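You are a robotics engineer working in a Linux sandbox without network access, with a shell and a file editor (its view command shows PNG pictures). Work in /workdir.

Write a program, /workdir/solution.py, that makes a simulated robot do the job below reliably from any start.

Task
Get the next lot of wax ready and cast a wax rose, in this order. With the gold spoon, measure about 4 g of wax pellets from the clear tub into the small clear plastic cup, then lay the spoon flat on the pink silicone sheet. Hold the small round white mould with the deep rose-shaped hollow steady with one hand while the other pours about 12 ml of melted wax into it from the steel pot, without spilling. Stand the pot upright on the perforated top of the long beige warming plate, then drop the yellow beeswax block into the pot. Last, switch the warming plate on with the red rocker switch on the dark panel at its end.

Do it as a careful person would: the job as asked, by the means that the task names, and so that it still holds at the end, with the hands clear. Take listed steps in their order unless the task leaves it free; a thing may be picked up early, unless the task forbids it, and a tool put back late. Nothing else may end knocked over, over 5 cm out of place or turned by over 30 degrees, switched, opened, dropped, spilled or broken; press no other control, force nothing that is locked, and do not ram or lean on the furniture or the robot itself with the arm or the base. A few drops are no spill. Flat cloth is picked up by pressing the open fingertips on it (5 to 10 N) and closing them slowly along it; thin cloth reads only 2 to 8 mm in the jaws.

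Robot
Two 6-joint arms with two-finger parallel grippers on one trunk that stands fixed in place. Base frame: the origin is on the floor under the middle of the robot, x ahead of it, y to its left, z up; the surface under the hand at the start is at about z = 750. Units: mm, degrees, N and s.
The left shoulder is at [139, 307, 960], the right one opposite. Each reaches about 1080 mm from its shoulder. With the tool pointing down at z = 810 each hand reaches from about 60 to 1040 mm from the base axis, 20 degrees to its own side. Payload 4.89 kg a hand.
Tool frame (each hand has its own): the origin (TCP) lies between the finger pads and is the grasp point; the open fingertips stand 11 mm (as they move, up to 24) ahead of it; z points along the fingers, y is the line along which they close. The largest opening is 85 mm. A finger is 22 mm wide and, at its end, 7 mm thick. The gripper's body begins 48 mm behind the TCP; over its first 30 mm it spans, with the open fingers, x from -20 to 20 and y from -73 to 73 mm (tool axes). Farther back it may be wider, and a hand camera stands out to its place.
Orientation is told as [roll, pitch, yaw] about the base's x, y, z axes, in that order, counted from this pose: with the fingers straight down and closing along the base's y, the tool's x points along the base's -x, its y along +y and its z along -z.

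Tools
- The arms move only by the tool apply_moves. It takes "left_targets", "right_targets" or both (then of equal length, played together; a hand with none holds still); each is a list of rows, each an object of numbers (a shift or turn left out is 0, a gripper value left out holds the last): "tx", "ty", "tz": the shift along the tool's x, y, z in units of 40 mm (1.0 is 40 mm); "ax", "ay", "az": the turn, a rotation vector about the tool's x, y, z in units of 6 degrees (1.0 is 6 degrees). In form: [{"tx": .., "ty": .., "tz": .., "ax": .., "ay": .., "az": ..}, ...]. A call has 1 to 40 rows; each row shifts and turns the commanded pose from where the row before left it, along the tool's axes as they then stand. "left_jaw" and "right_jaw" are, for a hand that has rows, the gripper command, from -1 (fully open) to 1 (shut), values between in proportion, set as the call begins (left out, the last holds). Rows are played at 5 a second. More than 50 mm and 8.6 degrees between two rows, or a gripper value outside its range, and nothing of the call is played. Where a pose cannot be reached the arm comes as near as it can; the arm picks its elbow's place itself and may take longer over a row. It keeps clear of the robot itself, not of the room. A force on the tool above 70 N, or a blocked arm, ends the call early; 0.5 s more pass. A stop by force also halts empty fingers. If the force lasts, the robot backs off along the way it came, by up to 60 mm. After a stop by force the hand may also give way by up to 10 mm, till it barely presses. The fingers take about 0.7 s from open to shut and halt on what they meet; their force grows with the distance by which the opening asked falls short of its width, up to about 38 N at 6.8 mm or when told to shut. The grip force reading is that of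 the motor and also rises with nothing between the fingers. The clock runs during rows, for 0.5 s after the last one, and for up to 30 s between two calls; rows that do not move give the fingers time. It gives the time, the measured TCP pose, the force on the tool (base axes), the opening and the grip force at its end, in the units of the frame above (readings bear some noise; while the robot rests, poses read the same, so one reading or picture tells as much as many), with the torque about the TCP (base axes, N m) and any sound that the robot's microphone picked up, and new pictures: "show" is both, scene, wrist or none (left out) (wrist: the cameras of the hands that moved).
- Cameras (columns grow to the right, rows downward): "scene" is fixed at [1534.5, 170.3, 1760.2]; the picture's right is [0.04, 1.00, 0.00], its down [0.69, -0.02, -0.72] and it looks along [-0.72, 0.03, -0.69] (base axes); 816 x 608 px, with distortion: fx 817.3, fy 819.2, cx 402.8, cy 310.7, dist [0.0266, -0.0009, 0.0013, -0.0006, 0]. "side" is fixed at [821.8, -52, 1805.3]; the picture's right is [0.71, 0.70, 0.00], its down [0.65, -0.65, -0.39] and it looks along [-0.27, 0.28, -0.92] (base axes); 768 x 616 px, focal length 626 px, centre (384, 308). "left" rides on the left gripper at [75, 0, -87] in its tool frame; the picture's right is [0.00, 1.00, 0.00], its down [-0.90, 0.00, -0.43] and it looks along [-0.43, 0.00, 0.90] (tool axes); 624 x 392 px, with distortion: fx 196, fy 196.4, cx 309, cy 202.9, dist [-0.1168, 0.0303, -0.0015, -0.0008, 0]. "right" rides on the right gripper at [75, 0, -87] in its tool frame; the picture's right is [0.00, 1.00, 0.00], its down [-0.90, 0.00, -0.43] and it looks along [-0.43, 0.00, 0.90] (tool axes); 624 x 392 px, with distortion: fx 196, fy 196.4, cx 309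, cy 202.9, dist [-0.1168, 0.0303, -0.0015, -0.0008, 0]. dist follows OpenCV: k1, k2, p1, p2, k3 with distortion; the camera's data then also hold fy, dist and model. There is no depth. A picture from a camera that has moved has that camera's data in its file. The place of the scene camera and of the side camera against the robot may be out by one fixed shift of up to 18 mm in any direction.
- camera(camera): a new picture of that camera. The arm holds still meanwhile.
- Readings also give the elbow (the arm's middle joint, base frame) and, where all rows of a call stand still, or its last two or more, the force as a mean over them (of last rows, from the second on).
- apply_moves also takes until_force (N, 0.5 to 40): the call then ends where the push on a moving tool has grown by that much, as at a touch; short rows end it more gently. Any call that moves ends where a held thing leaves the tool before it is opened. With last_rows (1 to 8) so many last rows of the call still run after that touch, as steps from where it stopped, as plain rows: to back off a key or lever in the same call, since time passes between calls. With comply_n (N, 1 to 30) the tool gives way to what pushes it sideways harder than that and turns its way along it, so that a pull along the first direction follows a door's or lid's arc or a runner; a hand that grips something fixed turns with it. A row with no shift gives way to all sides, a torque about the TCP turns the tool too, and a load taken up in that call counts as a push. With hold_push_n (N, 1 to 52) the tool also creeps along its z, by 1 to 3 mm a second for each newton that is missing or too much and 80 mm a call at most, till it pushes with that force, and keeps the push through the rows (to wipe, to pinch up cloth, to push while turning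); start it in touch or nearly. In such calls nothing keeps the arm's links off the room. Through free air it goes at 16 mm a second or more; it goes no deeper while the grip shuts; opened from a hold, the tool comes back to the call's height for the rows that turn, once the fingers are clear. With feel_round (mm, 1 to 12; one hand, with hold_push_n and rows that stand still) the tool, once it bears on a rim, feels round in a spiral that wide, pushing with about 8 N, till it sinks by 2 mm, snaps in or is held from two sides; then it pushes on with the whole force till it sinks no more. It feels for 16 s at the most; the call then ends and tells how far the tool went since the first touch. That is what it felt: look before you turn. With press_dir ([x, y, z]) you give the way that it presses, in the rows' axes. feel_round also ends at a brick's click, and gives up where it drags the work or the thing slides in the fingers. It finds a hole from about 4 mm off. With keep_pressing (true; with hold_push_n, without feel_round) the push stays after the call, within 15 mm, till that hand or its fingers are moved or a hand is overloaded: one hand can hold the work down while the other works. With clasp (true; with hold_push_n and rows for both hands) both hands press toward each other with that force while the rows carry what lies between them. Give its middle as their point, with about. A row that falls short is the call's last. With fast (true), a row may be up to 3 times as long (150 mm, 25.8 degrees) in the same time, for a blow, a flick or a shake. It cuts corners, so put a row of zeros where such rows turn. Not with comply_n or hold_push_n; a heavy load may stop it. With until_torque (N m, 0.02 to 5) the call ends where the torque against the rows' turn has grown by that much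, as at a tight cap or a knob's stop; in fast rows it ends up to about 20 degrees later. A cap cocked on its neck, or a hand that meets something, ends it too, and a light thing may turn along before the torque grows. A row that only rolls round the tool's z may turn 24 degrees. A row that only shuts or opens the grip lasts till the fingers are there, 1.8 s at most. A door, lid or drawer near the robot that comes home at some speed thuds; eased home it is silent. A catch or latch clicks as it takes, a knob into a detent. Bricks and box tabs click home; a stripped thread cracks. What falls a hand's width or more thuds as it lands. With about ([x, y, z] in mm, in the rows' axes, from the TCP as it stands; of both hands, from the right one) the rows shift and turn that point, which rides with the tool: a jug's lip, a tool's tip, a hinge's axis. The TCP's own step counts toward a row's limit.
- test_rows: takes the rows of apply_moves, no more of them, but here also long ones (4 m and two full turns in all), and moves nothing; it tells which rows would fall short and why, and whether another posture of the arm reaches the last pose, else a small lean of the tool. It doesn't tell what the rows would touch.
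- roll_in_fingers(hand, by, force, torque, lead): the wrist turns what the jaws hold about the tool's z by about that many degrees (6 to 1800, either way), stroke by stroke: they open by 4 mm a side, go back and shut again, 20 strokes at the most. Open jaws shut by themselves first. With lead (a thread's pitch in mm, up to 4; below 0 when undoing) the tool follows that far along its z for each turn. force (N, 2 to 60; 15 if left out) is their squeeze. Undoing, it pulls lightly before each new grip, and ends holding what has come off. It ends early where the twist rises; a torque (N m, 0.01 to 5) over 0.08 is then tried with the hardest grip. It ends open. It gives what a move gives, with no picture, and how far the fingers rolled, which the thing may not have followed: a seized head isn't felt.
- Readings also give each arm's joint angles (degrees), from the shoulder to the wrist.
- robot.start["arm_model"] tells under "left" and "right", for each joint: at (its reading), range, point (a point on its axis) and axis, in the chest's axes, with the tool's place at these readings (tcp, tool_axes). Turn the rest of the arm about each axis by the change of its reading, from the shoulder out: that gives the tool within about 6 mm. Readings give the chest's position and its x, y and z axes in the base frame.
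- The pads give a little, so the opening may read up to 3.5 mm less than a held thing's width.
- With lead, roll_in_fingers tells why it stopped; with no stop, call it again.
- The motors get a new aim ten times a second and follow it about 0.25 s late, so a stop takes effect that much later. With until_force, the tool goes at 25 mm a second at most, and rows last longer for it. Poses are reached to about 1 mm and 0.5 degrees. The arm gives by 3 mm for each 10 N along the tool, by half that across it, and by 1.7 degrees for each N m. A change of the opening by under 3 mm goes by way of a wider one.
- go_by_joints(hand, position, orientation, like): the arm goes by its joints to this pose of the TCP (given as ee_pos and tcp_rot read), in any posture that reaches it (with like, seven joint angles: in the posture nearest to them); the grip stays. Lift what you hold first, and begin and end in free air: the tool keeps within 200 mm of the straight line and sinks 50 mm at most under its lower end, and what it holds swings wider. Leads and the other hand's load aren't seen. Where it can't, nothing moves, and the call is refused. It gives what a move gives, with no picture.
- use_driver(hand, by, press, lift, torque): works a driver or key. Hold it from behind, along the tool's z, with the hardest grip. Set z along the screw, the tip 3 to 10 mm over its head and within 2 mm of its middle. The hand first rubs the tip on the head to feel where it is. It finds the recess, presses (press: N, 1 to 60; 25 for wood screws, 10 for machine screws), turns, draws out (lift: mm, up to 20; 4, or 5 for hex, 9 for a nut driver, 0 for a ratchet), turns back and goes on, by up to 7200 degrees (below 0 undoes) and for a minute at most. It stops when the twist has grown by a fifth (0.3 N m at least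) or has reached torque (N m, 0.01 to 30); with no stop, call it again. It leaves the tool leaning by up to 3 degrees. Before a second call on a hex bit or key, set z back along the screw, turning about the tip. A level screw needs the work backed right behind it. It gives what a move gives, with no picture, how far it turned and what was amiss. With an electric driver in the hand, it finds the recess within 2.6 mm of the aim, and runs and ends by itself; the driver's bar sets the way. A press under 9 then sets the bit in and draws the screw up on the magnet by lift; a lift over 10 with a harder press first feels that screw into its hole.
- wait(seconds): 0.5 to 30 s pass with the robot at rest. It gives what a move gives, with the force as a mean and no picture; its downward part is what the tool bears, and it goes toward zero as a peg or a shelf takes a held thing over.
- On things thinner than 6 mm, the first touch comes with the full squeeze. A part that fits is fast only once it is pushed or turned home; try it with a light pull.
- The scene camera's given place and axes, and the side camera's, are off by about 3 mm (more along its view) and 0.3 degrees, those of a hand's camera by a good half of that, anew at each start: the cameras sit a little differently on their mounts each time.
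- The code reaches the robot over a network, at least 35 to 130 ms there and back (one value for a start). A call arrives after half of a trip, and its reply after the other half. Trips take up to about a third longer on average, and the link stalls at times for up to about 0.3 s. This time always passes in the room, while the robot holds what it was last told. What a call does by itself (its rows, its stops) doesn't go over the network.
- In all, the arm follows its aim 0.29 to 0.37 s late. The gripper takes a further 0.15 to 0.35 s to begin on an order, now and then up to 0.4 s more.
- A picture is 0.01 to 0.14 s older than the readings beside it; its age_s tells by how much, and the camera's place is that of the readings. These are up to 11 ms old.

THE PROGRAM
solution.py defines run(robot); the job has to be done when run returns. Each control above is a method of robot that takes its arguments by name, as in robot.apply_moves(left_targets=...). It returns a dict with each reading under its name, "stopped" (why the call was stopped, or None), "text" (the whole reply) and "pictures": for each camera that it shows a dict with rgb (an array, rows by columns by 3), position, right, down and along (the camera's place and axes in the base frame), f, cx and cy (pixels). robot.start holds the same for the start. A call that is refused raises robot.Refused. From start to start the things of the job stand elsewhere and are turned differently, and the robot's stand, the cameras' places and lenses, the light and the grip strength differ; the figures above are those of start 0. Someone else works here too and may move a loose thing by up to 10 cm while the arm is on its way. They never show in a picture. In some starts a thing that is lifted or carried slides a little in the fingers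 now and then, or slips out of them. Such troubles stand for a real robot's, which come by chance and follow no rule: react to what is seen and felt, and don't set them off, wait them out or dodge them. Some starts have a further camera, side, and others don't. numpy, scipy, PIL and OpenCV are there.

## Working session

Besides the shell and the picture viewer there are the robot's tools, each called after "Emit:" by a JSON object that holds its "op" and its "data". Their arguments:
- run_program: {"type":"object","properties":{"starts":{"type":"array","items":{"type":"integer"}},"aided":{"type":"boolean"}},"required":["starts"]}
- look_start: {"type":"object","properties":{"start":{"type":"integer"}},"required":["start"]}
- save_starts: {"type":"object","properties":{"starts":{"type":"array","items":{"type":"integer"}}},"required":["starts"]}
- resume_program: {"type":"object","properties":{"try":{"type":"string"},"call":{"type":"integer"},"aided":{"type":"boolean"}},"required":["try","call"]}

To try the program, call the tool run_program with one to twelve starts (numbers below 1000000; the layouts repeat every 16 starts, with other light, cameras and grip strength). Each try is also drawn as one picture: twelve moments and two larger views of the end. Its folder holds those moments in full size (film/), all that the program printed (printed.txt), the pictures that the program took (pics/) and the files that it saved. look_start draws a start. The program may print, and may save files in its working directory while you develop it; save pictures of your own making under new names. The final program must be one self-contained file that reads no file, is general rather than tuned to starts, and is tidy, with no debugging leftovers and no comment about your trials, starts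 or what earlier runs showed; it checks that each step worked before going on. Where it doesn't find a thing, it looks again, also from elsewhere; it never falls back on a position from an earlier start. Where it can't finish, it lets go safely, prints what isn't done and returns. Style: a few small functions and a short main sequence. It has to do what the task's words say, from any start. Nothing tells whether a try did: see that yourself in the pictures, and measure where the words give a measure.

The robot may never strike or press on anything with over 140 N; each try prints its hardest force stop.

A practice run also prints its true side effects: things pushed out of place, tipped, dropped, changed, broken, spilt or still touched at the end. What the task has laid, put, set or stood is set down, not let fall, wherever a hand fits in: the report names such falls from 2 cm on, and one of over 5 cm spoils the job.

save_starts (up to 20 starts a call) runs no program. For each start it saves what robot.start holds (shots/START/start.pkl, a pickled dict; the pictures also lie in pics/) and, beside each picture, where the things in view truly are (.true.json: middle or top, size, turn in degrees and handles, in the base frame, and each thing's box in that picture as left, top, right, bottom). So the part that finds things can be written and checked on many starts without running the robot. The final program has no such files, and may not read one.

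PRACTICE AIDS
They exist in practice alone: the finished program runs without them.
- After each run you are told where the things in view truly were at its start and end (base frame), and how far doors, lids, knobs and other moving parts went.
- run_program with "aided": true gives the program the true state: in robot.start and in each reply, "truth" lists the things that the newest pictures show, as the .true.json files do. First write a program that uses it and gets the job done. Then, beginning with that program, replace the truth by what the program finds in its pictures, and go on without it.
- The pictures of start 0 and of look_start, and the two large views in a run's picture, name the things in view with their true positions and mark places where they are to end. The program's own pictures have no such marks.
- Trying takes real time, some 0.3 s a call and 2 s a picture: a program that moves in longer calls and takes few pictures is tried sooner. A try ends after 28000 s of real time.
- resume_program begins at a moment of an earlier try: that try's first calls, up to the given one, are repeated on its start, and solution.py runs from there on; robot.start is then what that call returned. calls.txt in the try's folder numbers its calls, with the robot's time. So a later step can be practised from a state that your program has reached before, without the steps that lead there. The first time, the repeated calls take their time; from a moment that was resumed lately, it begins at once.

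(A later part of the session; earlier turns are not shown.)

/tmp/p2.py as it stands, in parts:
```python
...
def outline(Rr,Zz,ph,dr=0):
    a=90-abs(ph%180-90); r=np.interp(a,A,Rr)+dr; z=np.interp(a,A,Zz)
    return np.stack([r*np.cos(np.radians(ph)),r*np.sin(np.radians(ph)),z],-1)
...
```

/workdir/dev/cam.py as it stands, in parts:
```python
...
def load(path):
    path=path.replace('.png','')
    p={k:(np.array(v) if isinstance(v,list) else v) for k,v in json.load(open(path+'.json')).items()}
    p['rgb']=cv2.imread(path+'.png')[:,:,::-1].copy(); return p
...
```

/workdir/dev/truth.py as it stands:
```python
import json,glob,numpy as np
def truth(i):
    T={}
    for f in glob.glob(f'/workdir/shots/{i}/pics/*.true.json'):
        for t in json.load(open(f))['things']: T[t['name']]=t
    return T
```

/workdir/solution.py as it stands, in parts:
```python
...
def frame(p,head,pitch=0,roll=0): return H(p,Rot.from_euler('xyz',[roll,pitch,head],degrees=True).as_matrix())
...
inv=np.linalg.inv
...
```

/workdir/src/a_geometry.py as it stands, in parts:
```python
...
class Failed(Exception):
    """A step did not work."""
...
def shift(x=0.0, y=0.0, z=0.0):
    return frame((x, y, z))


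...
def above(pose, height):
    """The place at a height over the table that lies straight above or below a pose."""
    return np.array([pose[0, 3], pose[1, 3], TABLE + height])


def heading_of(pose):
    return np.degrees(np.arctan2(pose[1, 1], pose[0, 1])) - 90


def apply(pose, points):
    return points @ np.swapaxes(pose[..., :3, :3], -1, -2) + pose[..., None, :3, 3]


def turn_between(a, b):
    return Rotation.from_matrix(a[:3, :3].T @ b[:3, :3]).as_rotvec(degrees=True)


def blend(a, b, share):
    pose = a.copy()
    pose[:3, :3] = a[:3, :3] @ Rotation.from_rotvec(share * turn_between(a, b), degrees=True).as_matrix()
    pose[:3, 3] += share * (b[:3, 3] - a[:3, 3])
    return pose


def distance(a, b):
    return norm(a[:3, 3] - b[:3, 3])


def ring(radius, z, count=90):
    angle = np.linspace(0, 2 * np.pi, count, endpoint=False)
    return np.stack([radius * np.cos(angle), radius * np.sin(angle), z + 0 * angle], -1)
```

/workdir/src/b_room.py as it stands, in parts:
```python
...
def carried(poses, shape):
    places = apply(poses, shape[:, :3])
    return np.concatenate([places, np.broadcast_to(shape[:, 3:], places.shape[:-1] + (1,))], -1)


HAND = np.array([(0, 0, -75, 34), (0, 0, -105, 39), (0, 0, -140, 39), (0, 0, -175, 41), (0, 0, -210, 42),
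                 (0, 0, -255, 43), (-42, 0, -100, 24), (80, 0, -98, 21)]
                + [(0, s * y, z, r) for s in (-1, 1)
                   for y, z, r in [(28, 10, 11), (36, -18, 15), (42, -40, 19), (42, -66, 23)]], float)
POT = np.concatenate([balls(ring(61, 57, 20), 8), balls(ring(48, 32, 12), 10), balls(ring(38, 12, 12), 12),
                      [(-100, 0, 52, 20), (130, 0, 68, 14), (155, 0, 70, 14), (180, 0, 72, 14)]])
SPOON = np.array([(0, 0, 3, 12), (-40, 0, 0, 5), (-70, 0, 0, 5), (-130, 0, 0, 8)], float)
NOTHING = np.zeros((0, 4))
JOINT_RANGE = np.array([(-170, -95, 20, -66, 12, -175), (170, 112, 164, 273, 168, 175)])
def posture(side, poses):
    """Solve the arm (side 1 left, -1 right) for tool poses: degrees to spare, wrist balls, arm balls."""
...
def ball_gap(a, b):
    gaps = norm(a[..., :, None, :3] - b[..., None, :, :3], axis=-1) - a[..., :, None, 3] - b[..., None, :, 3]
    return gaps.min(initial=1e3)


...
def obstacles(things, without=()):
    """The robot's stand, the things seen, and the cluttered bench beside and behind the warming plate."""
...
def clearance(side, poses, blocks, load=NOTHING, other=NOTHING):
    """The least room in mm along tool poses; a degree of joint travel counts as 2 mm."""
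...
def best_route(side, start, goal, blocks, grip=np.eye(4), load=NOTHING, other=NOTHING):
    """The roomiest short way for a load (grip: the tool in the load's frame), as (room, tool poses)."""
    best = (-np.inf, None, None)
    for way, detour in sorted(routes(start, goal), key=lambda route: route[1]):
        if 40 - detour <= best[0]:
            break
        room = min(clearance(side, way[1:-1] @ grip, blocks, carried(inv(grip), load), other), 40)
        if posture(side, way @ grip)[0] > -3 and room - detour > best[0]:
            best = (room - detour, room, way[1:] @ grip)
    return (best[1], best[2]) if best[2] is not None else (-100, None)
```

View /tmp/m.png

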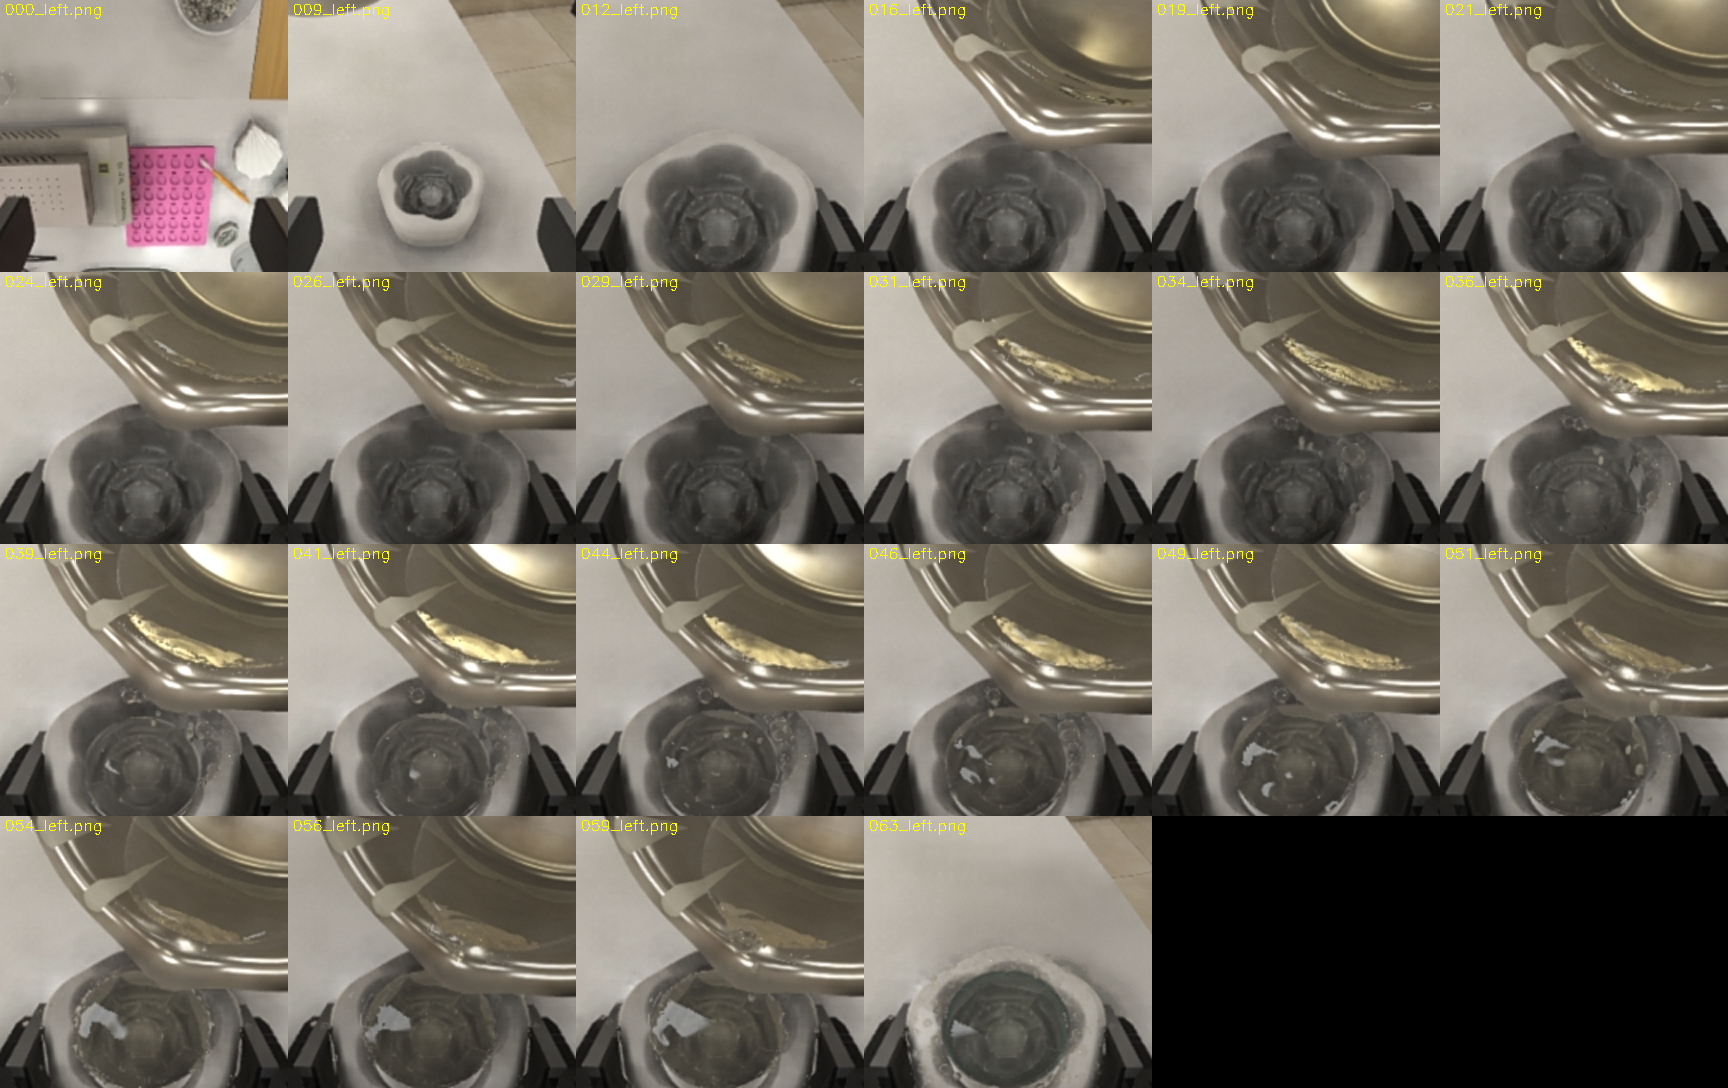

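```bash
cd /workdir; cat /tmp/p2.py | head -30; df -h /workdir /tmp | cat; du -sh runs; sed -n 1,12p runs/009_start4/calls.txt | cut -c1-260; python -c "
import pickle
S=pickle.load(open('runs/009_start4/shots.pkl','rb'))
print(S[3][2]['text']); print(S[3][2].keys())
for t in S[3][2]['truth']: print(t)
" | cut -c1-400; grep -i -h switch shots/1/pics/*scene.true.json | head -3 | cut -c1-100;  python -c "
import sys; sys.path.insert(0,'dev')
from truth import truth
for k,v in truth(1).items():
    if 'switch' in k or 'key' in k or 'plate' in k: print(v)
"
```

```text
import sys; sys.path.insert(0,'dev')
from cam import *; from fit import *; from base import *; from mont import mont
import pickle
A=np.array([0,30,50,60,66,72,78,82,86,90]); ph=np.arange(0,360,2.)
def outline(Rr,Zz,ph,dr=0):
    a=90-abs(ph%180-90); r=np.interp(a,A,Rr)+dr; z=np.interp(a,A,Zz)
    return np.stack([r*np.cos(np.radians(ph)),r*np.sin(np.radians(ph)),z],-1)
Rr=np.array([66.5,66.5,66.5,66.5,66.5,67,68.3,69.8,71.5,72.3]); Zz=np.full(10,61.)
def mk(Rr,Zz,pose):
    def m(x):
        M=pose(x); f=lambda X:X@M[:3,:3].T+M[:3,3]
        return f(outline(Rr,Zz,ph)),f(outline(Rr,Zz,ph+1)),f(outline(Rr,Zz,ph,1))
    return m
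D=[]
pose=lambda x:frame([x[0],x[1],750+x[3]],x[2])
for s in [4,20,36,52,68,84,100,116]:
    S=pickle.load(open(f'runs/009_start{s}/shots.pkl','rb'))
    for k in(0,1):
        p={a:np.array(b) for a,b in S[k][1].items()}
        t=things(S[k][2])['steel melting pot']; c=np.array(t['centre'])-41*dirv(t['yaw'])
        x,q,d,g=fit([p],mk(Rr,Zz,pose),[c[0],c[1],t['yaw'],0])
        D.append([p,x,c,t['yaw']]); print(s,k,(x[:2]-c[:2]).round(1),round(x[2]-t['yaw'],1),x[3].round(1),round(q,2))
for it in range(3):
    E=[edges(p,*mk(Rr,Zz,pose)(x),2) for p,x,_,_ in D]
    def res(v):
        Rr,Zz=v[:10],v[10:20]; X=v[20:].reshape(-1,4)
        return np.concatenate([((project(p,mk(Rr,Zz,pose)(x)[0])-q)*n).sum(1)*(g>.06) for (p,_,_,_),x,(q,n,g) in zip(D,X,E)]+[np.diff(Zz)*5,(X[::2,3]-X[1::2,3])*5,[X[:,3].sum()]])
    v=least_squares(res,np.r_[Rr,Zz,np.ravel([d[1] for d in D])],loss='cauchy',f_scale=.5,max_nfev=15).x
    Rr,Zz=v[:10],v[10:20]
    for d,x in zip(D,v[20:].reshape(-1,4)): d[1]=x
Filesystem      Size  Used Avail Use% Mounted on
/dev/vda        252G  2.1G   80G   3% /
/dev/vda        252G  2.1G   80G   3% /
463M	runs
1 3.8 s apply_moves
2 5.7 s apply_moves
3 8.2 s apply_moves
4 11.0 s apply_moves
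5 17.5 s apply_moves
6 22.6 s apply_moves
7 24.9 s apply_moves
8 27.7 s apply_moves
9 34.0 s apply_moves
10 34.1 s camera
11 39.4 s apply_moves
12 39.5 s camera
time_s: 22.6
left_ee_pos: [445.5, -254.0, 851.7]
left_tcp_rot: [0.2, 61.9, 75.0]
left_wrist_force: [-0.2, -0.3, -0.4]
left_moment: [0.02, -0.03, 0.02]
left_gripper_width: 85.2
left_grip_force: 0.1
left_joint angles: [34.7, 49.4, 0.0, 96.2, 177.6, 33.7, 127.0]
left_elbow: [319.9, 230.6, 1237.5]
right_ee_pos: [518.2, -490.8, 910.1]
right_tcp_rot: [0.1, 29.7, -44.7]
right_wrist_force: [0.1, -0.1, -1.8]
right_moment: [-0.1, -0.1, -0.01]
right_gripper_width: 36.7
right_grip_force: 35.5
right_joint angles: [-29.7, 16.8, 0.0, 103.6, 91.6, 82.5, 13.1]
right_elbow: [168.7, -475.6, 1369.3]
left joints allow a turn about the tool's z of: [300.0, -40.0]
chest position: [0.2, -0.0, 959.9]
chest axes: [[1.0, 0.0, 0.0], [0.0, 1.0, 0.0], [0.0, 0.0, 1.0]]
dict_keys(['stopped', 'text', 'time_s', 'left_ee_pos', 'left_tcp_rot', 'left_wrist_force', 'left_moment', 'left_gripper_width', 'left_grip_force', 'left_joint angles', 'left_elbow', 'right_ee_pos', 'right_tcp_rot', 'right_wrist_force', 'right_moment', 'right_gripper_width', 'right_grip_force', 'right_joint angles', 'right_elbow', "left joints allow a turn about the tool's z of", 'chest position', 
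{'name': 'gold wax spoon', 'centre': [386.0, 240.0, 752.0], 'size': [150.0, 21.0, 10.0], 'yaw': -160.0, 'tilt': 3, 'foot_top_z': [744.0, 761.0]}
{'name': 'tub of wax pellets', 'centre': [502.0, 519.0, 785.0], 'size': [100.0, 98.0, 70.0], 'yaw': -132.0, 'tilt': 0, 'foot_top_z': [750.0, 820.0]}
{'name': 'small weighing cup', 'centre': [633.0, 211.0, 773.0], 'size': [52.0, 52.0, 45.0], 'yaw': 123.0, 'tilt': 0, 'foot_top_z': [750.0, 795.0]}
{'name': 'pink silicone mould sheet', 'centre': [849.0, 475.0, 754.0], 'size': [158.0, 216.0, 8.0], 'yaw': -89.0, 'tilt': 0, 'foot_top_z': [750.0, 758.0]}
{'name': 'steel melting pot', 'centre': [496.0, -469.0, 898.0], 'size': [307.0, 148.0, 76.0], 'yaw': -45.0, 'tilt': 0, 'foot_top_z': [859.0, 937.0], 'handles': [[566.0, -539.0, 930.0]]}
{'name': 'white rose mould', 'centre': [429.0, -312.0, 768.0], 'size': [66.0, 66.0, 36.0], 'yaw': -104.0, 'tilt': 0, 'foot_top_z': [750.0, 786.0]}
{'name': 'warming plate top', 'top': [776.0, 248.0, 859.0], 'size': [180.0, 96.0], 'yaw': -90.0}
{'name': 'yellow beeswax block', 'centre': [363.0, 147.0, 758.0], 'size': [45.0, 30.0, 16.0], 'yaw': 56.0, 'tilt': 0, 'foot_top_z': [750.0, 766.0]}
{'name': 'red warming plate switch', 'centre': [837.0, 412.0, 781.0], 'handles': [[837.0, 416.0, 786.0]], 'moves': 'turns', 'axis': [1.0, 0.04, 0.0], 'pivot': [837.0, 411.0, 781.0], 'now': -10.0, 'shut_open': [-10.0, 10.0]}
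{'name': 'warming plate cord', 'centre': [699.0, -240.0, 757.0], 'corners': [[763.0, -558.0, 761.0], [734.0, 115.0, 780.0], [734.0, 115.0, 780.0], [724.0, -541.0, 763.0]], 'top_z': 782.0}
{'name': 'warming plate plug', 'centre': [774.0, -558.0, 807.0], 'size': [35.0, 54.0, 45.0], 'yaw': -90.0, 'tilt': 90, 'foot_top_z': [780.0, 834.0]}
{'name': 'dial', 'centre': [800.0, -390.0, 798.0], 'moves': 'turns', 'axis': [0.0, 0.0, -1.0], 'pivot': [800.0, -390.0, 789.0], 'now': 0.0, 'shut_open': [0.0, 355.0]}
{'name': 'kitchen timer', 'centre': [800.0, -390.0, 767.0], 'size': [62.0, 62.0, 34.0], 'yaw': -90.0, 'tilt': 0, 'foot_top_z': [750.0, 784.0]}
{'name': 'top drawer unit drawer', 'centre': [608.0, -380.0, 554.0], 'handles': [[332.0, -380.0, 570.0]], 'moves': 'slides', 'axis': [-1.0, 0.0, 0.0], 'now': 0.0, 'shut_open': [0.0, 535.0]}
{"time_s": 0.0, "things": [{"name": "gold wax spoon", "centre": [407.0, 460.0, 753.0], "size": [150.
{'name': 'warming plate top', 'top': [777.0, 247.0, 859.0], 'size': [180.0, 96.0], 'yaw': -90.0}
{'name': 'red warming plate switch', 'centre': [837.0, 412.0, 781.0], 'handles': [[837.0, 416.0, 786.0]], 'moves': 'turns', 'axis': [1.0, 0.04, 0.0], 'pivot': [837.0, 411.0, 781.0], 'now': -10.0, 'shut_open': [-10.0, 10.0]}
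{'name': 'warming plate minus key', 'centre': [727.0, 407.0, 781.0], 'handles': [[727.0, 409.0, 781.0]], 'moves': 'slides', 'axis': [0.04, -1.0, 0.0], 'now': -0.0, 'shut_open': [0.0, 2.0]}
{'name': 'warming plate plus key', 'centre': [752.0, 408.0, 781.0], 'handles': [[752.0, 409.0, 781.0]], 'moves': 'slides', 'axis': [0.04, -1.0, 0.0], 'now': -0.0, 'shut_open': [0.0, 2.0]}
{'name': 'warming plate cord', 'centre': [699.0, -240.0, 757.0], 'corners': [[763.0, -558.0, 761.0], [734.0, 115.0, 780.0], [734.0, 115.0, 780.0], [724.0, -541.0, 763.0]], 'top_z': 782.0, 'box': [-53, 223, 177, 250]}
```

```bash
cd /workdir; cat > src/c_hand.py <<'EOF'

# ---------------------------------------------------------------- the hands

# For each thing that is carried: the tool's pose in the thing's frame, its balls, and the longest row in mm.
LOADS = {None: (np.eye(4), NOTHING, 45), "spoon": (tool((-103, 0, 17), 180), SPOON, 20),
         "pot": (tool((73, 0, 49), 0, 30), POT, 20), "block": (tool((0, 0, 27)), BLOCK, 30)}


class Hand:
    """An arm with its gripper and camera. While it holds a thing, poses are those of that thing."""

    def __init__(self, robot, name, side, things):
        self.robot, self.name, self.side, self.things = robot, name, side, things
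        self.other = None
        self.reply = robot.start
        self.aim = self.tool()
        self.carry(None)

    def carry(self, name):
        self.held, self.held_width = name, self.width()
        self.grip, self.load, self.stride = LOADS[name]
        self.things.pop(name, None)

    def width(self):
        return self.reply[self.name + "_gripper_width"]

    def tool(self):
        roll, pitch, yaw = self.reply[self.name + "_tcp_rot"]
        return frame(self.reply[self.name + "_ee_pos"], yaw, pitch, roll) @ DOWN

    def pose(self):
        return self.aim @ inv(self.grip)

    def body(self):
        return body(self.side, self.aim[None], carried(inv(self.grip), self.load))[0]

    def rows(self, way, step, turn):
        stages = [self.pose()]
        for pose in way:
            start, angle = stages[-1], norm(turn_between(stages[-1], pose))
            sweep = distance(start, pose) + np.radians(angle) * norm(self.grip[:3, 3])
            count = int(max(distance(start, pose) / step, angle / turn, sweep / 48)) + 1
            stages += [blend(start, pose, (k + 1) / count) for k in range(count)]
        tools = [stage @ self.grip for stage in stages]
        return [dict(zip(("tx", "ty", "tz", "ax", "ay", "az"),
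                         map(float, [*(inv(a) @ b)[:3, 3] / 40, *turn_between(a, b) / 6]))) for a, b in zip(tools, tools[1:])]

    def move(self, *way, step=None, turn=8, rest=0, opening=None, **options):
        """Pass through poses and rest for some rows. True if the touch asked for with until_force ended the move."""
        rows = self.rows(way, step or self.stride, turn) + [{"tx": 0.0}] * rest
        if opening is not None:
            options[self.name + "_jaw"] = 1 - 2 * opening / 85
        for first in range(0, len(rows), 40):
            self.reply = self.robot.apply_moves(**{self.name + "_targets": rows[first:first + 40]}, **options)
            stopped = self.reply["stopped"]
            if stopped:
                break
        goal, reached = way[-1] @ self.grip if way else self.aim, self.tool()
        astray = distance(goal, reached) > 8 or norm(turn_between(goal, reached)) > 4
        self.aim = reached if stopped or astray else blend(goal, reached, 0.2 if way else 0)
        if self.held and (self.width() < self.held_width / 2 or "left the tool" in (stopped or "")):
            name, self.things[self.held] = self.held, frame(above(self.pose(), 0), heading_of(self.pose()))
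            self.carry(None)
            raise Failed(f"the {name} slipped out of the {self.name} hand")
        touched = "until_force" in options and "asked" in (stopped or "")
        if (stopped or astray) and not touched:
            raise Failed(f"the {self.name} hand did not get there ({stopped or 'out of reach'})")
        return touched

    def look(self):
        self.move(rest=1, show="wrist")
        return self.reply["pictures"][self.name]

    def room(self, way, without=()):
        return clearance(self.side, np.array(way) @ self.grip, obstacles(self.things, without),
                         carried(inv(self.grip), self.load), self.other.body())

    def route(self, goal, start=None):
        return best_route(self.side, self.pose() if start is None else start, goal, obstacles(self.things),
                          self.grip, self.load, self.other.body())

    def travel(self, goal, **options):
        room, way = self.route(goal)
        if room < 0:
            raise Failed(f"the {self.name} hand has no clear way")
        self.move(*way, **options)

    def choose(self, ways, without=()):
        """The number of the best of some (handicap, poses) ways: roomy, easy to get to and with little turning."""
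        def merit(handicap, way):
            swing = abs((heading_of(way[0]) - heading_of(self.pose()) + 180) % 360 - 180)
            return min(self.room(way, without), 30) - handicap - swing / 30

        merits = [merit(*way) for way in ways]
        for number in np.argsort(merits)[::-1][:12]:
            if self.room(ways[number][1], without) >= 0 and self.route(ways[number][1][0])[0] >= 0:
                return number
        raise Failed(f"the {self.name} hand has no room to work")

    def park(self):
        self.travel(tool((480, 420 * self.side, TABLE + 330)))
EOF
python - <<'EOF'
s=open('/workdir/src/b_room.py').read()
s=s.replace("NOTHING = np.zeros((0, 4))","BLOCK = np.array([(-10, 0, 12, 17), (10, 0, 12, 17)], float)\nNOTHING = np.zeros((0, 4))")
s=s.replace('''as (room, tool poses)."""''','''as (room, poses)."""''').replace("best = (room - detour, room, way[1:] @ grip)","best = (room - detour, room, way[1:])")
open('/workdir/src/b_room.py','w').write(s)
EOF
cat > src/d_sight.py <<'EOF'

# ---------------------------------------------------------------- pictures

def project(picture, points):
    """Pixels of points; those behind the camera fall far outside the picture."""
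    axes = np.array([picture["right"], picture["down"], picture["along"]])
    x, y, depth = np.moveaxis((points - picture["position"]) @ axes.T, -1, 0)
    x, y = x / np.maximum(depth, 1), y / np.maximum(depth, 1)
    k1, k2, p1, p2, k3 = picture.get("dist", np.zeros(5))
    r = x * x + y * y
    gain = 1 + r * (k1 + r * (k2 + r * k3))
    u = picture["cx"] + picture["f"] * (x * gain + 2 * p1 * x * y + p2 * (r + 2 * x * x))
    v = picture["cy"] + picture.get("fy", picture["f"]) * (y * gain + p1 * (r + 2 * y * y) + 2 * p2 * x * y)
    return np.where(((depth > 1) & (r < 6))[..., None], np.stack([u, v], -1), -1e4)


def sample(image, pixels):
    pixels = pixels.astype(np.float32)
    return cv2.remap(image, pixels[..., 0], pixels[..., 1], cv2.INTER_LINEAR, borderValue=(np.nan,) * 4)


def brightness(picture):
    return np.log(cv2.GaussianBlur(picture["rgb"].astype(np.float32).mean(2), (0, 0), 0.7) + 12)


def nearest_edges(image, pixels, normals, reach):
    """Along each normal, the offset and the height of a step up in brightness, the outermost clear one first."""
    offsets = np.arange(-reach - 1, reach + 1.01, 0.25)
    values = sample(image, pixels[:, None] + offsets[:, None] * normals[:, None])
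    steps, offsets = np.nan_to_num(values[:, 8:] - values[:, :-8]), offsets[4:-4]
    peaks = (steps >= np.roll(steps, 1, 1)) & (steps >= np.roll(steps, -1, 1))
    best = (peaks * np.minimum(steps, 0.1) * (1 + 0.3 * offsets / reach - 0.2 * (offsets / reach) ** 2)).argmax(1)
    return offsets[best], steps[np.arange(len(best)), best]


def fit_outline(picture, image, pose, outline, leeway, reaches=(8, 6, 4, 3, 2, 2)):
    """Move a pose till its outline (a closed line, bright outside) lies on edges; also the share that does.

    The leeway is how far the pose may be out along and about each of its axes."""
    def moved(change):
        return pose @ shift(z=outline[0, 2]) @ frame(change[:3], *change[:2:-1]) @ shift(z=-outline[0, 2])

    def pixels(change):
        return project(picture, apply(moved(change), outline))

    change, stiffness = np.zeros(6), np.diag(1 / np.square(leeway))
    for reach in reaches:
        now = pixels(change)
        along = np.roll(now, -1, 0) - np.roll(now, 1, 0)
        normals = along[:, ::-1] * (-1, 1) / (norm(along, axis=1, keepdims=True) + 1e-9)
        offsets, steps = nearest_edges(image, now, normals, reach)
        slopes = np.stack([((pixels(change + 0.01 * axis) - now) * normals).sum(1) * 100 for axis in np.eye(6)], 1)
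        misses = offsets
        for scale in np.geomspace(reach, max(reach / 6, 0.4), 6):
            weighted = slopes.T * np.clip(steps / 0.06 - 0.5, 0, 1) / (1 + (misses / scale) ** 2) ** 2
            update = np.linalg.solve(weighted @ slopes + stiffness, weighted @ offsets - stiffness @ change)
            misses = offsets - slopes @ update
        change = change + update
    return moved(change), np.mean((abs(misses) < 1) & (steps > 0.06))


def pot_outline():
    """The outer edge of the pot's rim, with a spout on either side of the handle."""
    off_handle = 90 - abs(np.arange(0, 360, 2) % 180 - 90)
    radius, z = (np.interp(off_handle, (0, 72, 78, 82, 86, 90), values) for values in
                 ((67.1, 67.4, 68.6, 70.6, 72.9, 73.7), (61.8, 61.6, 61.6, 60.7, 59.8, 59.8)))
    return ring(radius, z, 180)


def check_pot_grip(hand):
    """Measure how the pot hangs in the fingers."""
    picture = hand.look()
    starts = [hand.tool() @ inv(hand.grip) @ shift(68, 0, 60) @ frame(pitch=-droop) @ shift(-68, 0, -60) for droop in (0, 4, 8)]
    pose, share = max((fit_outline(picture, brightness(picture), start, pot_outline(), [3] * 6) for start in starts),
                      key=lambda fit: fit[1])
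    if share > 0.55:
        hand.grip = inv(pose) @ hand.tool()
    return share
EOF
cat > src/f_steps.py <<'EOF'

# ---------------------------------------------------------------- looking and taking

HEADINGS = range(0, 360, 15)


def lookout(x, y, heading=0.0, height=330):
    """The upright tool pose whose camera is straight above a place."""
    return tool((x, y, TABLE + height), heading) @ shift(-75)


def survey(left, right):
    """Look the bench over from above until everything is found."""
    pictures = []
    for hand, x, y in [(right, 450, -50), (right, 450, -280), (left, 450, 480), (left, 450, 230), (left, 780, 340)]:
        hand.travel(lookout(x, y) @ inv(hand.grip))
        pictures.append(hand.look())
    for name in ("plate", "sheet", "tub", "pot", "mould", "block", "spoon", "cup"):
        pose = find(name, pictures, left.things)
        if pose is None:
            raise Failed(f"the {name} was not found")
        left.things[name] = pose


def locate(hand, name):
    """Find a thing afresh: from where the hand is, else from higher places around it."""
    x, y = hand.things[name][:2, 3]
    for aside in [None, (0, 0), (0, 110), (110, 0), (0, -110), (-110, 0)]:
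        if aside:
            ways = [(0, [lookout(x + aside[0], y + aside[1], heading, 260) @ inv(hand.grip)]) for heading in HEADINGS]
            hand.travel(ways[hand.choose(ways)][1][0])
        picture = hand.look()
        pose = find(name, [picture], hand.things)
        if pose is not None:
            hand.things[name] = pose
            return picture
    raise Failed(f"the {name} was not found")


def approach(hand, name, ways, **options):
    """Go to the start of the best of some ways laid out in a thing's frame, till a look finds the thing unmoved."""
    for _ in range(5):
        expected = hand.things[name]
        way = np.array(ways[hand.choose([(handicap, expected @ way) for handicap, way in ways], (name,))][1])
        hand.travel(expected @ way[0], **options)
        locate(hand, name)
        if distance(hand.things[name] @ way[0], hand.pose()) < 15:
            return hand.things[name] @ way
    raise Failed(f"the {name} does not stay put")


def pick_up(hand, name, turns, hover, opening, widths, lift):
    """Grip a thing and lift it. The turns are (handicap, degrees) for the grips that will do."""
    grip = LOADS[name][0]
    grips = [(handicap, frame(grip[:3, 3], turn) @ shift(*-grip[:3, 3]) @ grip) for handicap, turn in turns]
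    way = approach(hand, name, [(handicap, [pose @ shift(z=-hover), pose @ shift(z=-25), pose]) for handicap, pose in grips],
                   opening=opening)
    hand.move(*way[:2], step=20)
    if name == "spoon":
        hand.move(way[2] @ shift(z=-7), step=10)
        hand.move(way[2] @ shift(z=5), step=1.5, until_force=2)
    else:
        hand.move(way[2], step=10, until_force=4)
    hand.move(rest=6, opening=0)
    if not widths[0] < hand.width() < widths[1]:
        hand.move(rest=4, opening=opening)
        hand.move(way[0])
        raise Failed(f"the {hand.name} hand missed the {name}")
    hand.carry(name)
    hand.move(shift(z=lift) @ hand.pose(), step=10)


def set_down(hand, pose, opening):
    """Lower what is held till it touches, let go and draw back."""
    hand.move(shift(z=12) @ pose, step=10)
    if not hand.move(shift(z=-12) @ pose, step=1.5, until_force=2.5):
        raise Failed(f"the {hand.held} touched nothing")
    let_go(hand, opening)


def let_go(hand, opening, back=80):
    hand.things[hand.held] = hand.pose()
    hand.carry(None)
    hand.move(rest=5, opening=opening)
    hand.move(hand.aim @ shift(z=-back), step=15)


# ---------------------------------------------------------------- the pellets

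def bowl_path(heading, stages):
    """Spoon poses over a vessel from (distance past its middle, height, nose-down pitch)."""
    return frame(heading=heading) @ np.array([frame((ahead, 0, height), pitch=pitch) for ahead, height, pitch in stages])


SCOOP = [(42, 110, 0), (-5, 100, 40), (-5, 80, 55), (-5, 40, 55), (8, 19, 55), (20, 18, 41), (22, 30, 34), (22, 45, 25),
         (22, 65, 10), (22, 88, 0)]
TIP_IN = [(42, 95, 0), (-3, 80, 0), (-3, 58, 0), (-3, 50, 25), (-3, 45, 45), (-3, 42, 70), (-3, 70, 55)]


def scoop(hand, at_most):
    """Take a spoonful from the tub and tip back what is too much; gives its grams."""
    way = approach(hand, "tub", [(0, bowl_path(heading, SCOOP)) for heading in HEADINGS])
    hand.move(*way[1:4], step=15)
    hand.move(*way[4:8], step=6, turn=3)
    hand.move(*way[8:], step=10, turn=4)
    grams = spoonful(hand)
    for pitch in range(28, 70, 4):
        if grams <= at_most:
            break
        hand.move(way[-1] @ frame((-22, 0, -18), pitch=20), way[-1] @ frame((-22, 0, -26), pitch=pitch), step=10, turn=4, rest=2)
        hand.move(way[-1] @ frame((-22, 0, -18), pitch=20), way[-1], step=10, turn=4)
        grams = spoonful(hand)
    return grams


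def tip_into_cup(hand):
    """Empty the spoon into the cup; gives the grams that went in."""
    way = approach(hand, "cup", [(0, bowl_path(heading, TIP_IN)) for heading in HEADINGS])
    grams = spoonful(hand)
    hand.move(*way[1:3], step=12)
    hand.move(*way[3:6], step=10, turn=4, rest=3)
    hand.move(way[6], way[0], step=15)
    return grams - spoonful(hand)


def measure_pellets(job):
    hand = job.left
    job.right.park()
    if hand.held != "spoon":
        pick_up(hand, "spoon", [(2 * abs(turn), turn) for turn in (0, -7, 7, -12, 12)], 100, 22, (2.5, 9), 70)
    for _ in range(12):
        if job.grams > 3.65:
            return
        if scoop(hand, 4.35 - job.grams) > 0.05:
            job.grams += tip_into_cup(hand)
    raise Failed("the spoon takes up too little")


def lay_spoon(job):
    hand = job.left
    ways = [(abs(turn) / 2, [frame((0, 0, height), end + turn) @ shift(60) for height in (110, 35)])
            for end in (0, 180) for turn in (0, -15, 15, -30, 30)]
    way = approach(hand, "sheet", ways)
    set_down(hand, shift(z=-28) @ way[1], 22)
    hand.look()


# ---------------------------------------------------------------- the casting

def pouring(mould, azimuth, spout, tilt, back=0.0):
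    """The pot tilted over one spout (1 or -1), whose lip points along the azimuth at the mould's middle."""
    height = np.interp(tilt, (0, 25, 42, 60), (106, 88, 68, 62))
    return frame(above(mould, height), azimuth) @ shift(-back) @ frame(heading=-90 * spout, roll=-spout * tilt) @ shift(0, -63 * spout, -61)


def pour_path(mould, azimuth, spout, tilt):
    return np.array([pouring(mould, azimuth, spout, *stage) for stage in ((0, 70), (25, 45), (42, 0), (tilt, 0))])


def hold_path(mould, azimuth):
    hold = tool(above(mould, 23), azimuth, 62) @ shift(z=-5)
    return np.array([shift(z=45) @ hold @ shift(z=-65), shift(z=3) @ hold @ shift(z=-55), hold])


def plan_casting(left, right):
    """From where to pour and from where to hold the mould, so that the arms have the most room."""
    mould, blocks = left.things["mould"], obstacles(left.things, ("mould",))
    load, plans = carried(inv(right.grip), POT), []
    for spout, azimuth in itertools.product((1, -1), range(0, 360, 10)):
        tools = pour_path(mould, azimuth, spout, 58) @ right.grip
        room = clearance(right.side, tools, blocks, load)
        for aside in (-15, 0, 15, 30, 45, 60) if room > 0 else ():
            hold = hold_path(mould, azimuth + spout * aside)
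            rooms = (room, clearance(left.side, hold, blocks, other=body(right.side, tools).reshape(-1, 4)),
                     ball_gap(carried(hold[-1], HAND), carried(tools, load).reshape(-1, 4)) + 15)
            plans.append((min(rooms), azimuth, spout, azimuth + spout * aside))
    for room, azimuth, spout, hold_azimuth in sorted(plans, reverse=True)[:40]:
        if room > 0 and right.route(pouring(mould, azimuth, spout, 0, 70))[0] >= 0:
            return azimuth, spout, hold_azimuth
    raise Failed("there is no room to pour")


def take_pot(hand):
    if hand.held != "pot":
        hand.other.park()
        pick_up(hand, "pot", [(3 * abs(turn), turn) for turn in (0, -6, 6)], 70, 52, (30, 42), 45)
    check_pot_grip(hand)
    hand.move(frame(above(hand.pose(), 45), heading_of(hand.pose())), step=10, turn=3)


def hold_mould(left, right):
    """Bring the pot beside the mould and close the free hand round it; gives the pour's azimuth and spout."""
    for _ in range(4):
        expected = left.things["mould"]
        azimuth, spout, hold_azimuth = plan_casting(left, right)
        right.travel(pouring(expected, azimuth, spout, 0, 70), turn=5)
        left.travel(hold_path(expected, hold_azimuth)[0], opening=85)
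        locate(left, "mould")
        way = hold_path(left.things["mould"], hold_azimuth)
        if distance(way[0], left.pose()) < 15:
            left.move(way[1], step=15)
            left.move(way[2], step=10, until_force=4)
            left.move(rest=7, opening=60)
            if left.width() < 61.5:
                raise Failed("the left hand missed the mould")
            return azimuth, spout
        left.park()
    raise Failed("the mould does not stay put")


def release_mould(hand):
    hand.move(rest=5, opening=85)
    hand.move(hand.aim @ shift(z=-30), shift(z=45) @ hand.aim @ shift(z=-65), step=15)


def pour_once(hand, azimuth, spout, tilt):
    check_pot_grip(hand)
    way = pour_path(hand.things["mould"], azimuth, spout, tilt)
    hand.move(*way[:3], step=12, turn=3)
    hand.move(way[3], turn=0.6, rest=20)
    hand.move(way[2], turn=2, rest=3)
    hand.move(way[1], way[0], step=12, turn=3)


def cast_rose(job):
    take_pot(job.right)
    azimuth, spout = hold_mould(job.left, job.right)
    fill_mould(job, azimuth, spout)
    release_mould(job.left)


# ---------------------------------------------------------------- the warming plate

def stand_pot(job):
    hand = job.right
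    job.left.park()
    take_pot(hand)
    ways = [(30 * (20 < heading < 160), [hand.things["plate"] @ frame((0, 0, 30), heading)]) for heading in HEADINGS]
    goal = ways[hand.choose(ways, ("plate",))][1][0]
    hand.travel(goal, turn=5)
    hand.look()
    set_down(hand, shift(z=-30) @ goal, 52)
    hand.look()
    hand.park()


def drop_block(job):
    hand = job.left
    pick_up(hand, "block", [(0, 0), (0, 180)], 90, 50, (24, 35), 45)
    way = approach(hand, "pot", [(0, [frame(heading=heading) @ shift(*place) for place in ((50, 0, 110), (0, 0, 85), (0, 0, 20))])
                                 for heading in HEADINGS])
    hand.move(*way[1:], step=15)
    let_go(hand, 42, 70)
    hand.move(way[0] @ LOADS["block"][0])
    hand.look()


def switch_on(job):
    hand = job.left
    hand.things["switch"] = hand.things["plate"] @ shift(60, 169, -73)
    press = tool((0, 0, 0), 90, 45) @ shift(-11, 0, -24)
    way = approach(hand, "switch", [(0, [shift(0, 50, 25) @ press])], opening=50)
    press = hand.things["switch"] @ press
    hand.move(shift(0, 15, 0) @ press, step=15, rest=3, opening=0)
    hand.move(shift(0, -8, 0) @ press, step=1.5, until_force=8)
    hand.move(shift(0, 15, 0) @ press, way[0], step=15)
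    hand.move(rest=4, opening=50)
    hand.look()
    hand.park()


class Job:
    """The hands, and how far the work has come."""

    def __init__(self, robot):
        things = {}
        self.left, self.right = Hand(robot, "left", 1, things), Hand(robot, "right", -1, things)
        self.left.other, self.right.other = self.right, self.left
        self.grams = 0.0


def run(robot):
    job = Job(robot)
    survey(job.left, job.right)
    for step in (measure_pellets, lay_spoon, cast_rose, stand_pot, drop_block, switch_on):
        step(job)
EOF
cat > dev/log.py <<'EOF'


# ======== development wrapper
import os, sys, pickle, traceback, time
LOG = []; SHOTS = []
def note(*a):
    line = ' '.join(str(np.round(x, 2).tolist()) if isinstance(x, (np.ndarray, float, np.floating)) else str(x) for x in a)
    open('log.txt', 'a').write(line + '\n')
def chain():
    f = sys._getframe(2); names = []
    while f and f.f_code.co_name != 'run':
        if f.f_code.co_name not in ('move', 'wrapped', '<genexpr>', '<listcomp>', 'real_run'): names.append(f.f_code.co_name)
        f = f.f_back
    return '/'.join(names[::-1])
class Proxy:
    def __init__(s, r): s.r = r; s.start = r.start; s.Refused = r.Refused; s.n = 0; s.truth = {}; s.job = None
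    def __getattr__(s, name):
        def call(**kw):
            r = getattr(s.r, name)(**kw); s.n += 1; tag = chain()
            h = 'left' if 'left_targets' in kw or kw.get('camera') == 'left' else 'right'
            extra = [l for l in r['text'].split('\n') if not l.startswith(('time_s', 'left', 'right', 'chest', 'truth'))]
            note(s.n, r['time_s'], tag, h[0], len(kw.get(h + '_targets', ())), r[h + '_ee_pos'], r[h + '_tcp_rot'], 'F', r[h + '_wrist_force'], 'w', r[h + '_gripper_width'], r[h + '_grip_force'], str(extra)[:260] if extra else '')
            if r.get('pictures'):
                s.truth = {t['name']: t for t in r.get('truth', [])}
                for c, p in r['pictures'].items():
                    hand = getattr(s.job, c, None)
                    SHOTS.append(dict(n=s.n, tag=tag, cam=c, t=r['time_s'], truth=s.truth, pic={**{k: v for k, v in p.items() if k != 'rgb'}, 'png': cv2.imencode('.png', p['rgb'])[1]},
                        reply={k: v for k, v in r.items() if k.startswith(('left_', 'right_'))}, things=dict(s.job.left.things), held=hand and hand.held, grip=hand and hand.grip, extra=dict(EXTRA)))
            return r
        return call
EXTRA = {}
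real_run, real_job = run, Job
def Job(robot):
    robot.job = real_job(robot); return robot.job
def run(robot):
    global PROXY, START
    PROXY = Proxy(robot); t0 = time.time()
    try: START = int(os.getcwd().split('start')[-1].split('_')[0])
    except ValueError: START = 0
    try: real_run(PROXY)
    except Exception as e:
        note(traceback.format_exc()); print('EXC', repr(e))
    pickle.dump(SHOTS, open('shots.pkl', 'wb'))
EOF
cat > dev/aid.py <<'EOF'

NAMES = dict(plate='warming plate top', sheet='pink silicone mould sheet', tub='tub of wax pellets', pot='steel melting pot', mould='white rose mould',
             block='yellow beeswax block', spoon='gold wax spoon', cup='small weighing cup', switch='red warming plate switch')
def true_pose(name, t):
    if name == 'plate': return frame(t['top'])
    if name == 'switch': return frame(t['handles'][0])
    x, y, z = t['centre']
    if name == 'sheet': return frame((x, y, 758))
    if name == 'pot': return frame((x, y, t['foot_top_z'][0]), t['yaw']) @ shift(-41)
    if name == 'spoon': return frame((x, y, 757), t['yaw'] + 180) @ shift(60)
    return frame((x, y, 750), t['yaw'] if name == 'block' else 0)
def find(name, pictures, things):
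    for s in SHOTS[::-1][:len(pictures)]:
        if NAMES[name] in s['truth']: return true_pose(name, s['truth'][NAMES[name]])
EOF
cat > /tmp/x1.py <<'EOF'

_n = [0]
def spoonful(hand):
    hand.look(); c = chain()
    if 'tip_into_cup' in c:
        _n[0] += 1
        return 1.2 if _n[0] % 2 else 0
    if PROXY.job.grams > 3.5:
        EXTRA['shed'] = EXTRA.get('shed', 0) + 1
        return 1.2 if EXTRA['shed'] < 8 else .5
    return 1.2
_cpg = check_pot_grip
def check_pot_grip(hand):
    share = _cpg(hand); d = inv(hand.grip @ inv(LOADS['pot'][0])); note('POTGRIP', share, (d @ [0, 0, 61, 1])[:3], turn_between(np.eye(4), d))
def fill_mould(job, azimuth, spout):
    note('PLAN', azimuth, spout); left = job.left
    left.look()
    for tilt in [46, 48, 50, 52, 52.5 + .5 * (START % 5)]:
        EXTRA['tilt'] = tilt
        pour_once(job.right, azimuth, spout, tilt); left.look()
    job.right.travel(pouring(left.things['mould'], azimuth, spout, 0, 150)); left.look()
    base = left.aim; up = shift(z=110) @ base; s = -np.sign(left.reply['left_joint angles'][6])
    left.move(up, step=15)
    way = [up @ frame(heading=s * a) for a in (60, 120, 170)]
    if posture(1, np.array([up] + way))[0] < 0: way = [up @ frame(heading=-s * a) for a in (60, 120, 170)]
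    left.move(*way, turn=6, rest=20); left.move(*way[1::-1], up); left.move(base, step=10); left.look()
EOF
cat > dev/dry.py <<'EOF'
"""kinematic dry run of solution.py with true places"""
import sys,os,pickle,copy,numpy as np; sys.path.insert(0,'/workdir/dev')
from truth import truth
src=open('/workdir/solution.py').read()
def dry(i,seed=None):
    os.makedirs(f'/tmp/dry/start{i}',exist_ok=True); os.chdir(f'/tmp/dry/start{i}')
    if os.path.exists('log.txt'): os.remove('log.txt')
    g={}; exec(src,g); frame,DOWN,shift=g['frame'],g['DOWN'],g['shift']; Rotation=g['Rotation']
    T=copy.deepcopy(truth(i)); T['red warming plate switch']=dict(name='red warming plate switch',handles=[np.array(T['warming plate top']['top'])+[60,169,-73]])
    if seed is not None:
        rng=np.random.default_rng(seed*100+i); L=['tub of wax pellets','steel melting pot','white rose mould','yellow beeswax block','gold wax spoon','small weighing cup']
        def discs(n):
            t=T[n]; d=np.array([np.cos(np.radians(t['yaw'])),np.sin(np.radians(t['yaw']))]); c=np.array(t['centre'][:2])
            return {'steel melting pot':[(c-41*d,74),(c+90*d,30),(c+130*d,25),(c-130*d,25)],'gold wax spoon':[(c+k*d,15) for k in(-60,-30,0,30,60)]}.get(n,[(c,t['size'][0]/2)])
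        for n in rng.permutation(L)[:2]:
            old=dict(T[n])
            for k in range(200):
                a=rng.uniform(0,6.3); T[n]['centre']=list(np.array(old['centre'])+rng.uniform(50,100)*np.array([np.cos(a),np.sin(a),0])); T[n]['yaw']=old['yaw']+rng.uniform(-25,25)
                if all(300<c[0]-r and c[0]+r<(T['warming plate top']['top'][0]-85) and c[1]+r<640 for c,r in discs(n)) and all(np.linalg.norm(c-d)>r+s+20 for m in L if m!=n for c,r in discs(n) for d,s in discs(m)): break
            else: T[n]=old
    st=pickle.load(open(f'/workdir/shots/{i}/start.pkl','rb'))
    class R:
        class Refused(Exception): pass
        start=st; t=0; w={'left':85,'right':85}; spare=99
        P={h:frame(st[h+'_ee_pos'])@DOWN for h in('left','right')}
        def apply_moves(s,**kw):
            h='left' if 'left_targets' in kw else 'right'; c=g['chain'].__call__() if 0 else ''; f=sys._getframe()
            while f: c+=f.f_code.co_name+' '+str(f.f_locals.get('name','') if f.f_code.co_name=='pick_up' else ''); f=f.f_back
            rows=kw[h+'_targets']; assert 0<len(rows)<=40; Ps=[s.P[h]]; stop=None
            if 'until_force' in kw and ('set_down' in c or 'switch_on' in c): rows=rows[:len(rows)//2]; stop='as much as was asked'
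            for r in rows:
                t=np.array([r.get(k,0) for k in('tx','ty','tz')])*40; a=np.array([r.get(k,0) for k in('ax','ay','az')])*6
                assert np.linalg.norm(t)<50 and np.linalg.norm(a)<8.6
                M=np.eye(4); M[:3,3]=t; M[:3,:3]=Rotation.from_rotvec(a,degrees=True).as_matrix(); Ps.append(Ps[-1]@M)
            s.P[h]=Ps[-1]; s.t+=.6+.2*len(rows); s.spare=min(s.spare,g['posture'](1 if h=='left' else -1,np.array(Ps))[0])
            if h+'_jaw' in kw:
                w=(1-kw[h+'_jaw'])*42.5; s.w[h]=max(w,(4.3 if 'spoon' in c else 36 if 'pot' in c else 29) if 'pick_up' in c else 66 if 'hold_mould' in c else 0)
            j=g['PROXY'].job
            if j.right.held=='pot':
                p=s.P['right']@np.linalg.inv(j.right.grip); T['steel melting pot'].update(centre=list((p@[41,0,38,1])[:3]),yaw=g['heading_of'](p),foot_top_z=[p[2,3],0])
            r=dict(stopped=stop,text='',time_s=round(s.t,1),truth=list(copy.deepcopy(T).values()))
            for k in s.P: r.update({k+'_ee_pos':s.P[k][:3,3].round(1).tolist(),k+'_tcp_rot':Rotation.from_matrix((s.P[k]@DOWN)[:3,:3]).as_euler('xyz',degrees=True).round(2).tolist(),k+'_gripper_width':s.w[k],k+'_grip_force':0,k+'_wrist_force':[0,0,0],k+'_joint angles':[1]*7})
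            if 'show' in kw: r['pictures']={h:dict(st['pictures'][h],rgb=np.zeros((4,4,3),np.uint8))}
            return r
    def cpg(hand): hand.look(); hand.grip=np.linalg.inv(shift(68,0,60)@frame(pitch=-9)@shift(-68,0,-60))@g['LOADS']['pot'][0]; return 1
    g['check_pot_grip']=cpg
    if os.path.exists('/workdir/dev/dry_patch.py'): exec(open('/workdir/dev/dry_patch.py').read(),g)
    low=[99,'']; br=g['Hand'].travel
    def travel(self,goal,**o):
        room=self.route(goal)[0]
        if room<low[0]: low[:]=room,g['chain']()
        br(self,goal,**o)
    g['Hand'].travel=travel
    import time; t=time.time(); r=R(); g['run'](r); print(i,seed,'t %.0f cpu %.1f spare %.0f room %.0f %s'%(r.t,time.time()-t,r.spare,*low))
if __name__=='__main__':
    for seed in ([int(a) for a in sys.argv[1:]] or [None]):
        for i in range(16): dry(i,seed)
EOF
cat src/*.py dev/log.py dev/aid.py /tmp/x1.py > solution.py; python dev/dry.py
```

```text
EXC Failed('the left hand has no clear way')
0 None t 242 cpu 5.1 spare 9 room -100 cast_rose/take_pot/park
EXC Failed('the left hand has no clear way')
1 None t 240 cpu 4.1 spare 11 room -100 cast_rose/take_pot/park
2 None t 464 cpu 6.6 spare 4 room 19 stand_pot/park
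EXC Failed('the left hand has no clear way')
3 None t 243 cpu 4.4 spare 16 room -100 cast_rose/take_pot/park
EXC Failed('the left hand has no clear way')
4 None t 248 cpu 4.5 spare 16 room -100 cast_rose/take_pot/park
EXC Failed('the left hand has no clear way')
5 None t 216 cpu 3.5 spare 16 room -100 cast_rose/take_pot/park
EXC Failed('the left hand has no clear way')
6 None t 248 cpu 3.8 spare 14 room -100 cast_rose/take_pot/park
EXC Failed('the left hand has no clear way')
7 None t 248 cpu 4.6 spare 16 room -100 cast_rose/take_pot/park
EXC Failed('the left hand has no clear way')
8 None t 469 cpu 7.7 spare 2 room -100 switch_on/park
EXC Failed('the left hand has no clear way')
9 None t 238 cpu 4.6 spare 9 room -100 cast_rose/take_pot/park
10 None t 468 cpu 8.0 spare 1 room 1 stand_pot
EXC Failed('the left hand has no clear way')
11 None t 227 cpu 3.2 spare 16 room -100 cast_rose/take_pot/park
EXC Failed('the left hand has no clear way')
12 None t 227 cpu 3.0 spare 16 room -100 cast_rose/take_pot/park
EXC Failed('the left hand has no clear way')
13 None t 237 cpu 3.0 spare 16 room -100 cast_rose/take_pot/park
EXC Failed('the left hand has no clear way')
14 None t 473 cpu 8.9 spare 5 room -100 switch_on/park
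EXC Failed('the left hand has no clear way')
15 None t 215 cpu 2.9 spare 16 room -100 cast_rose/take_pot/park
```

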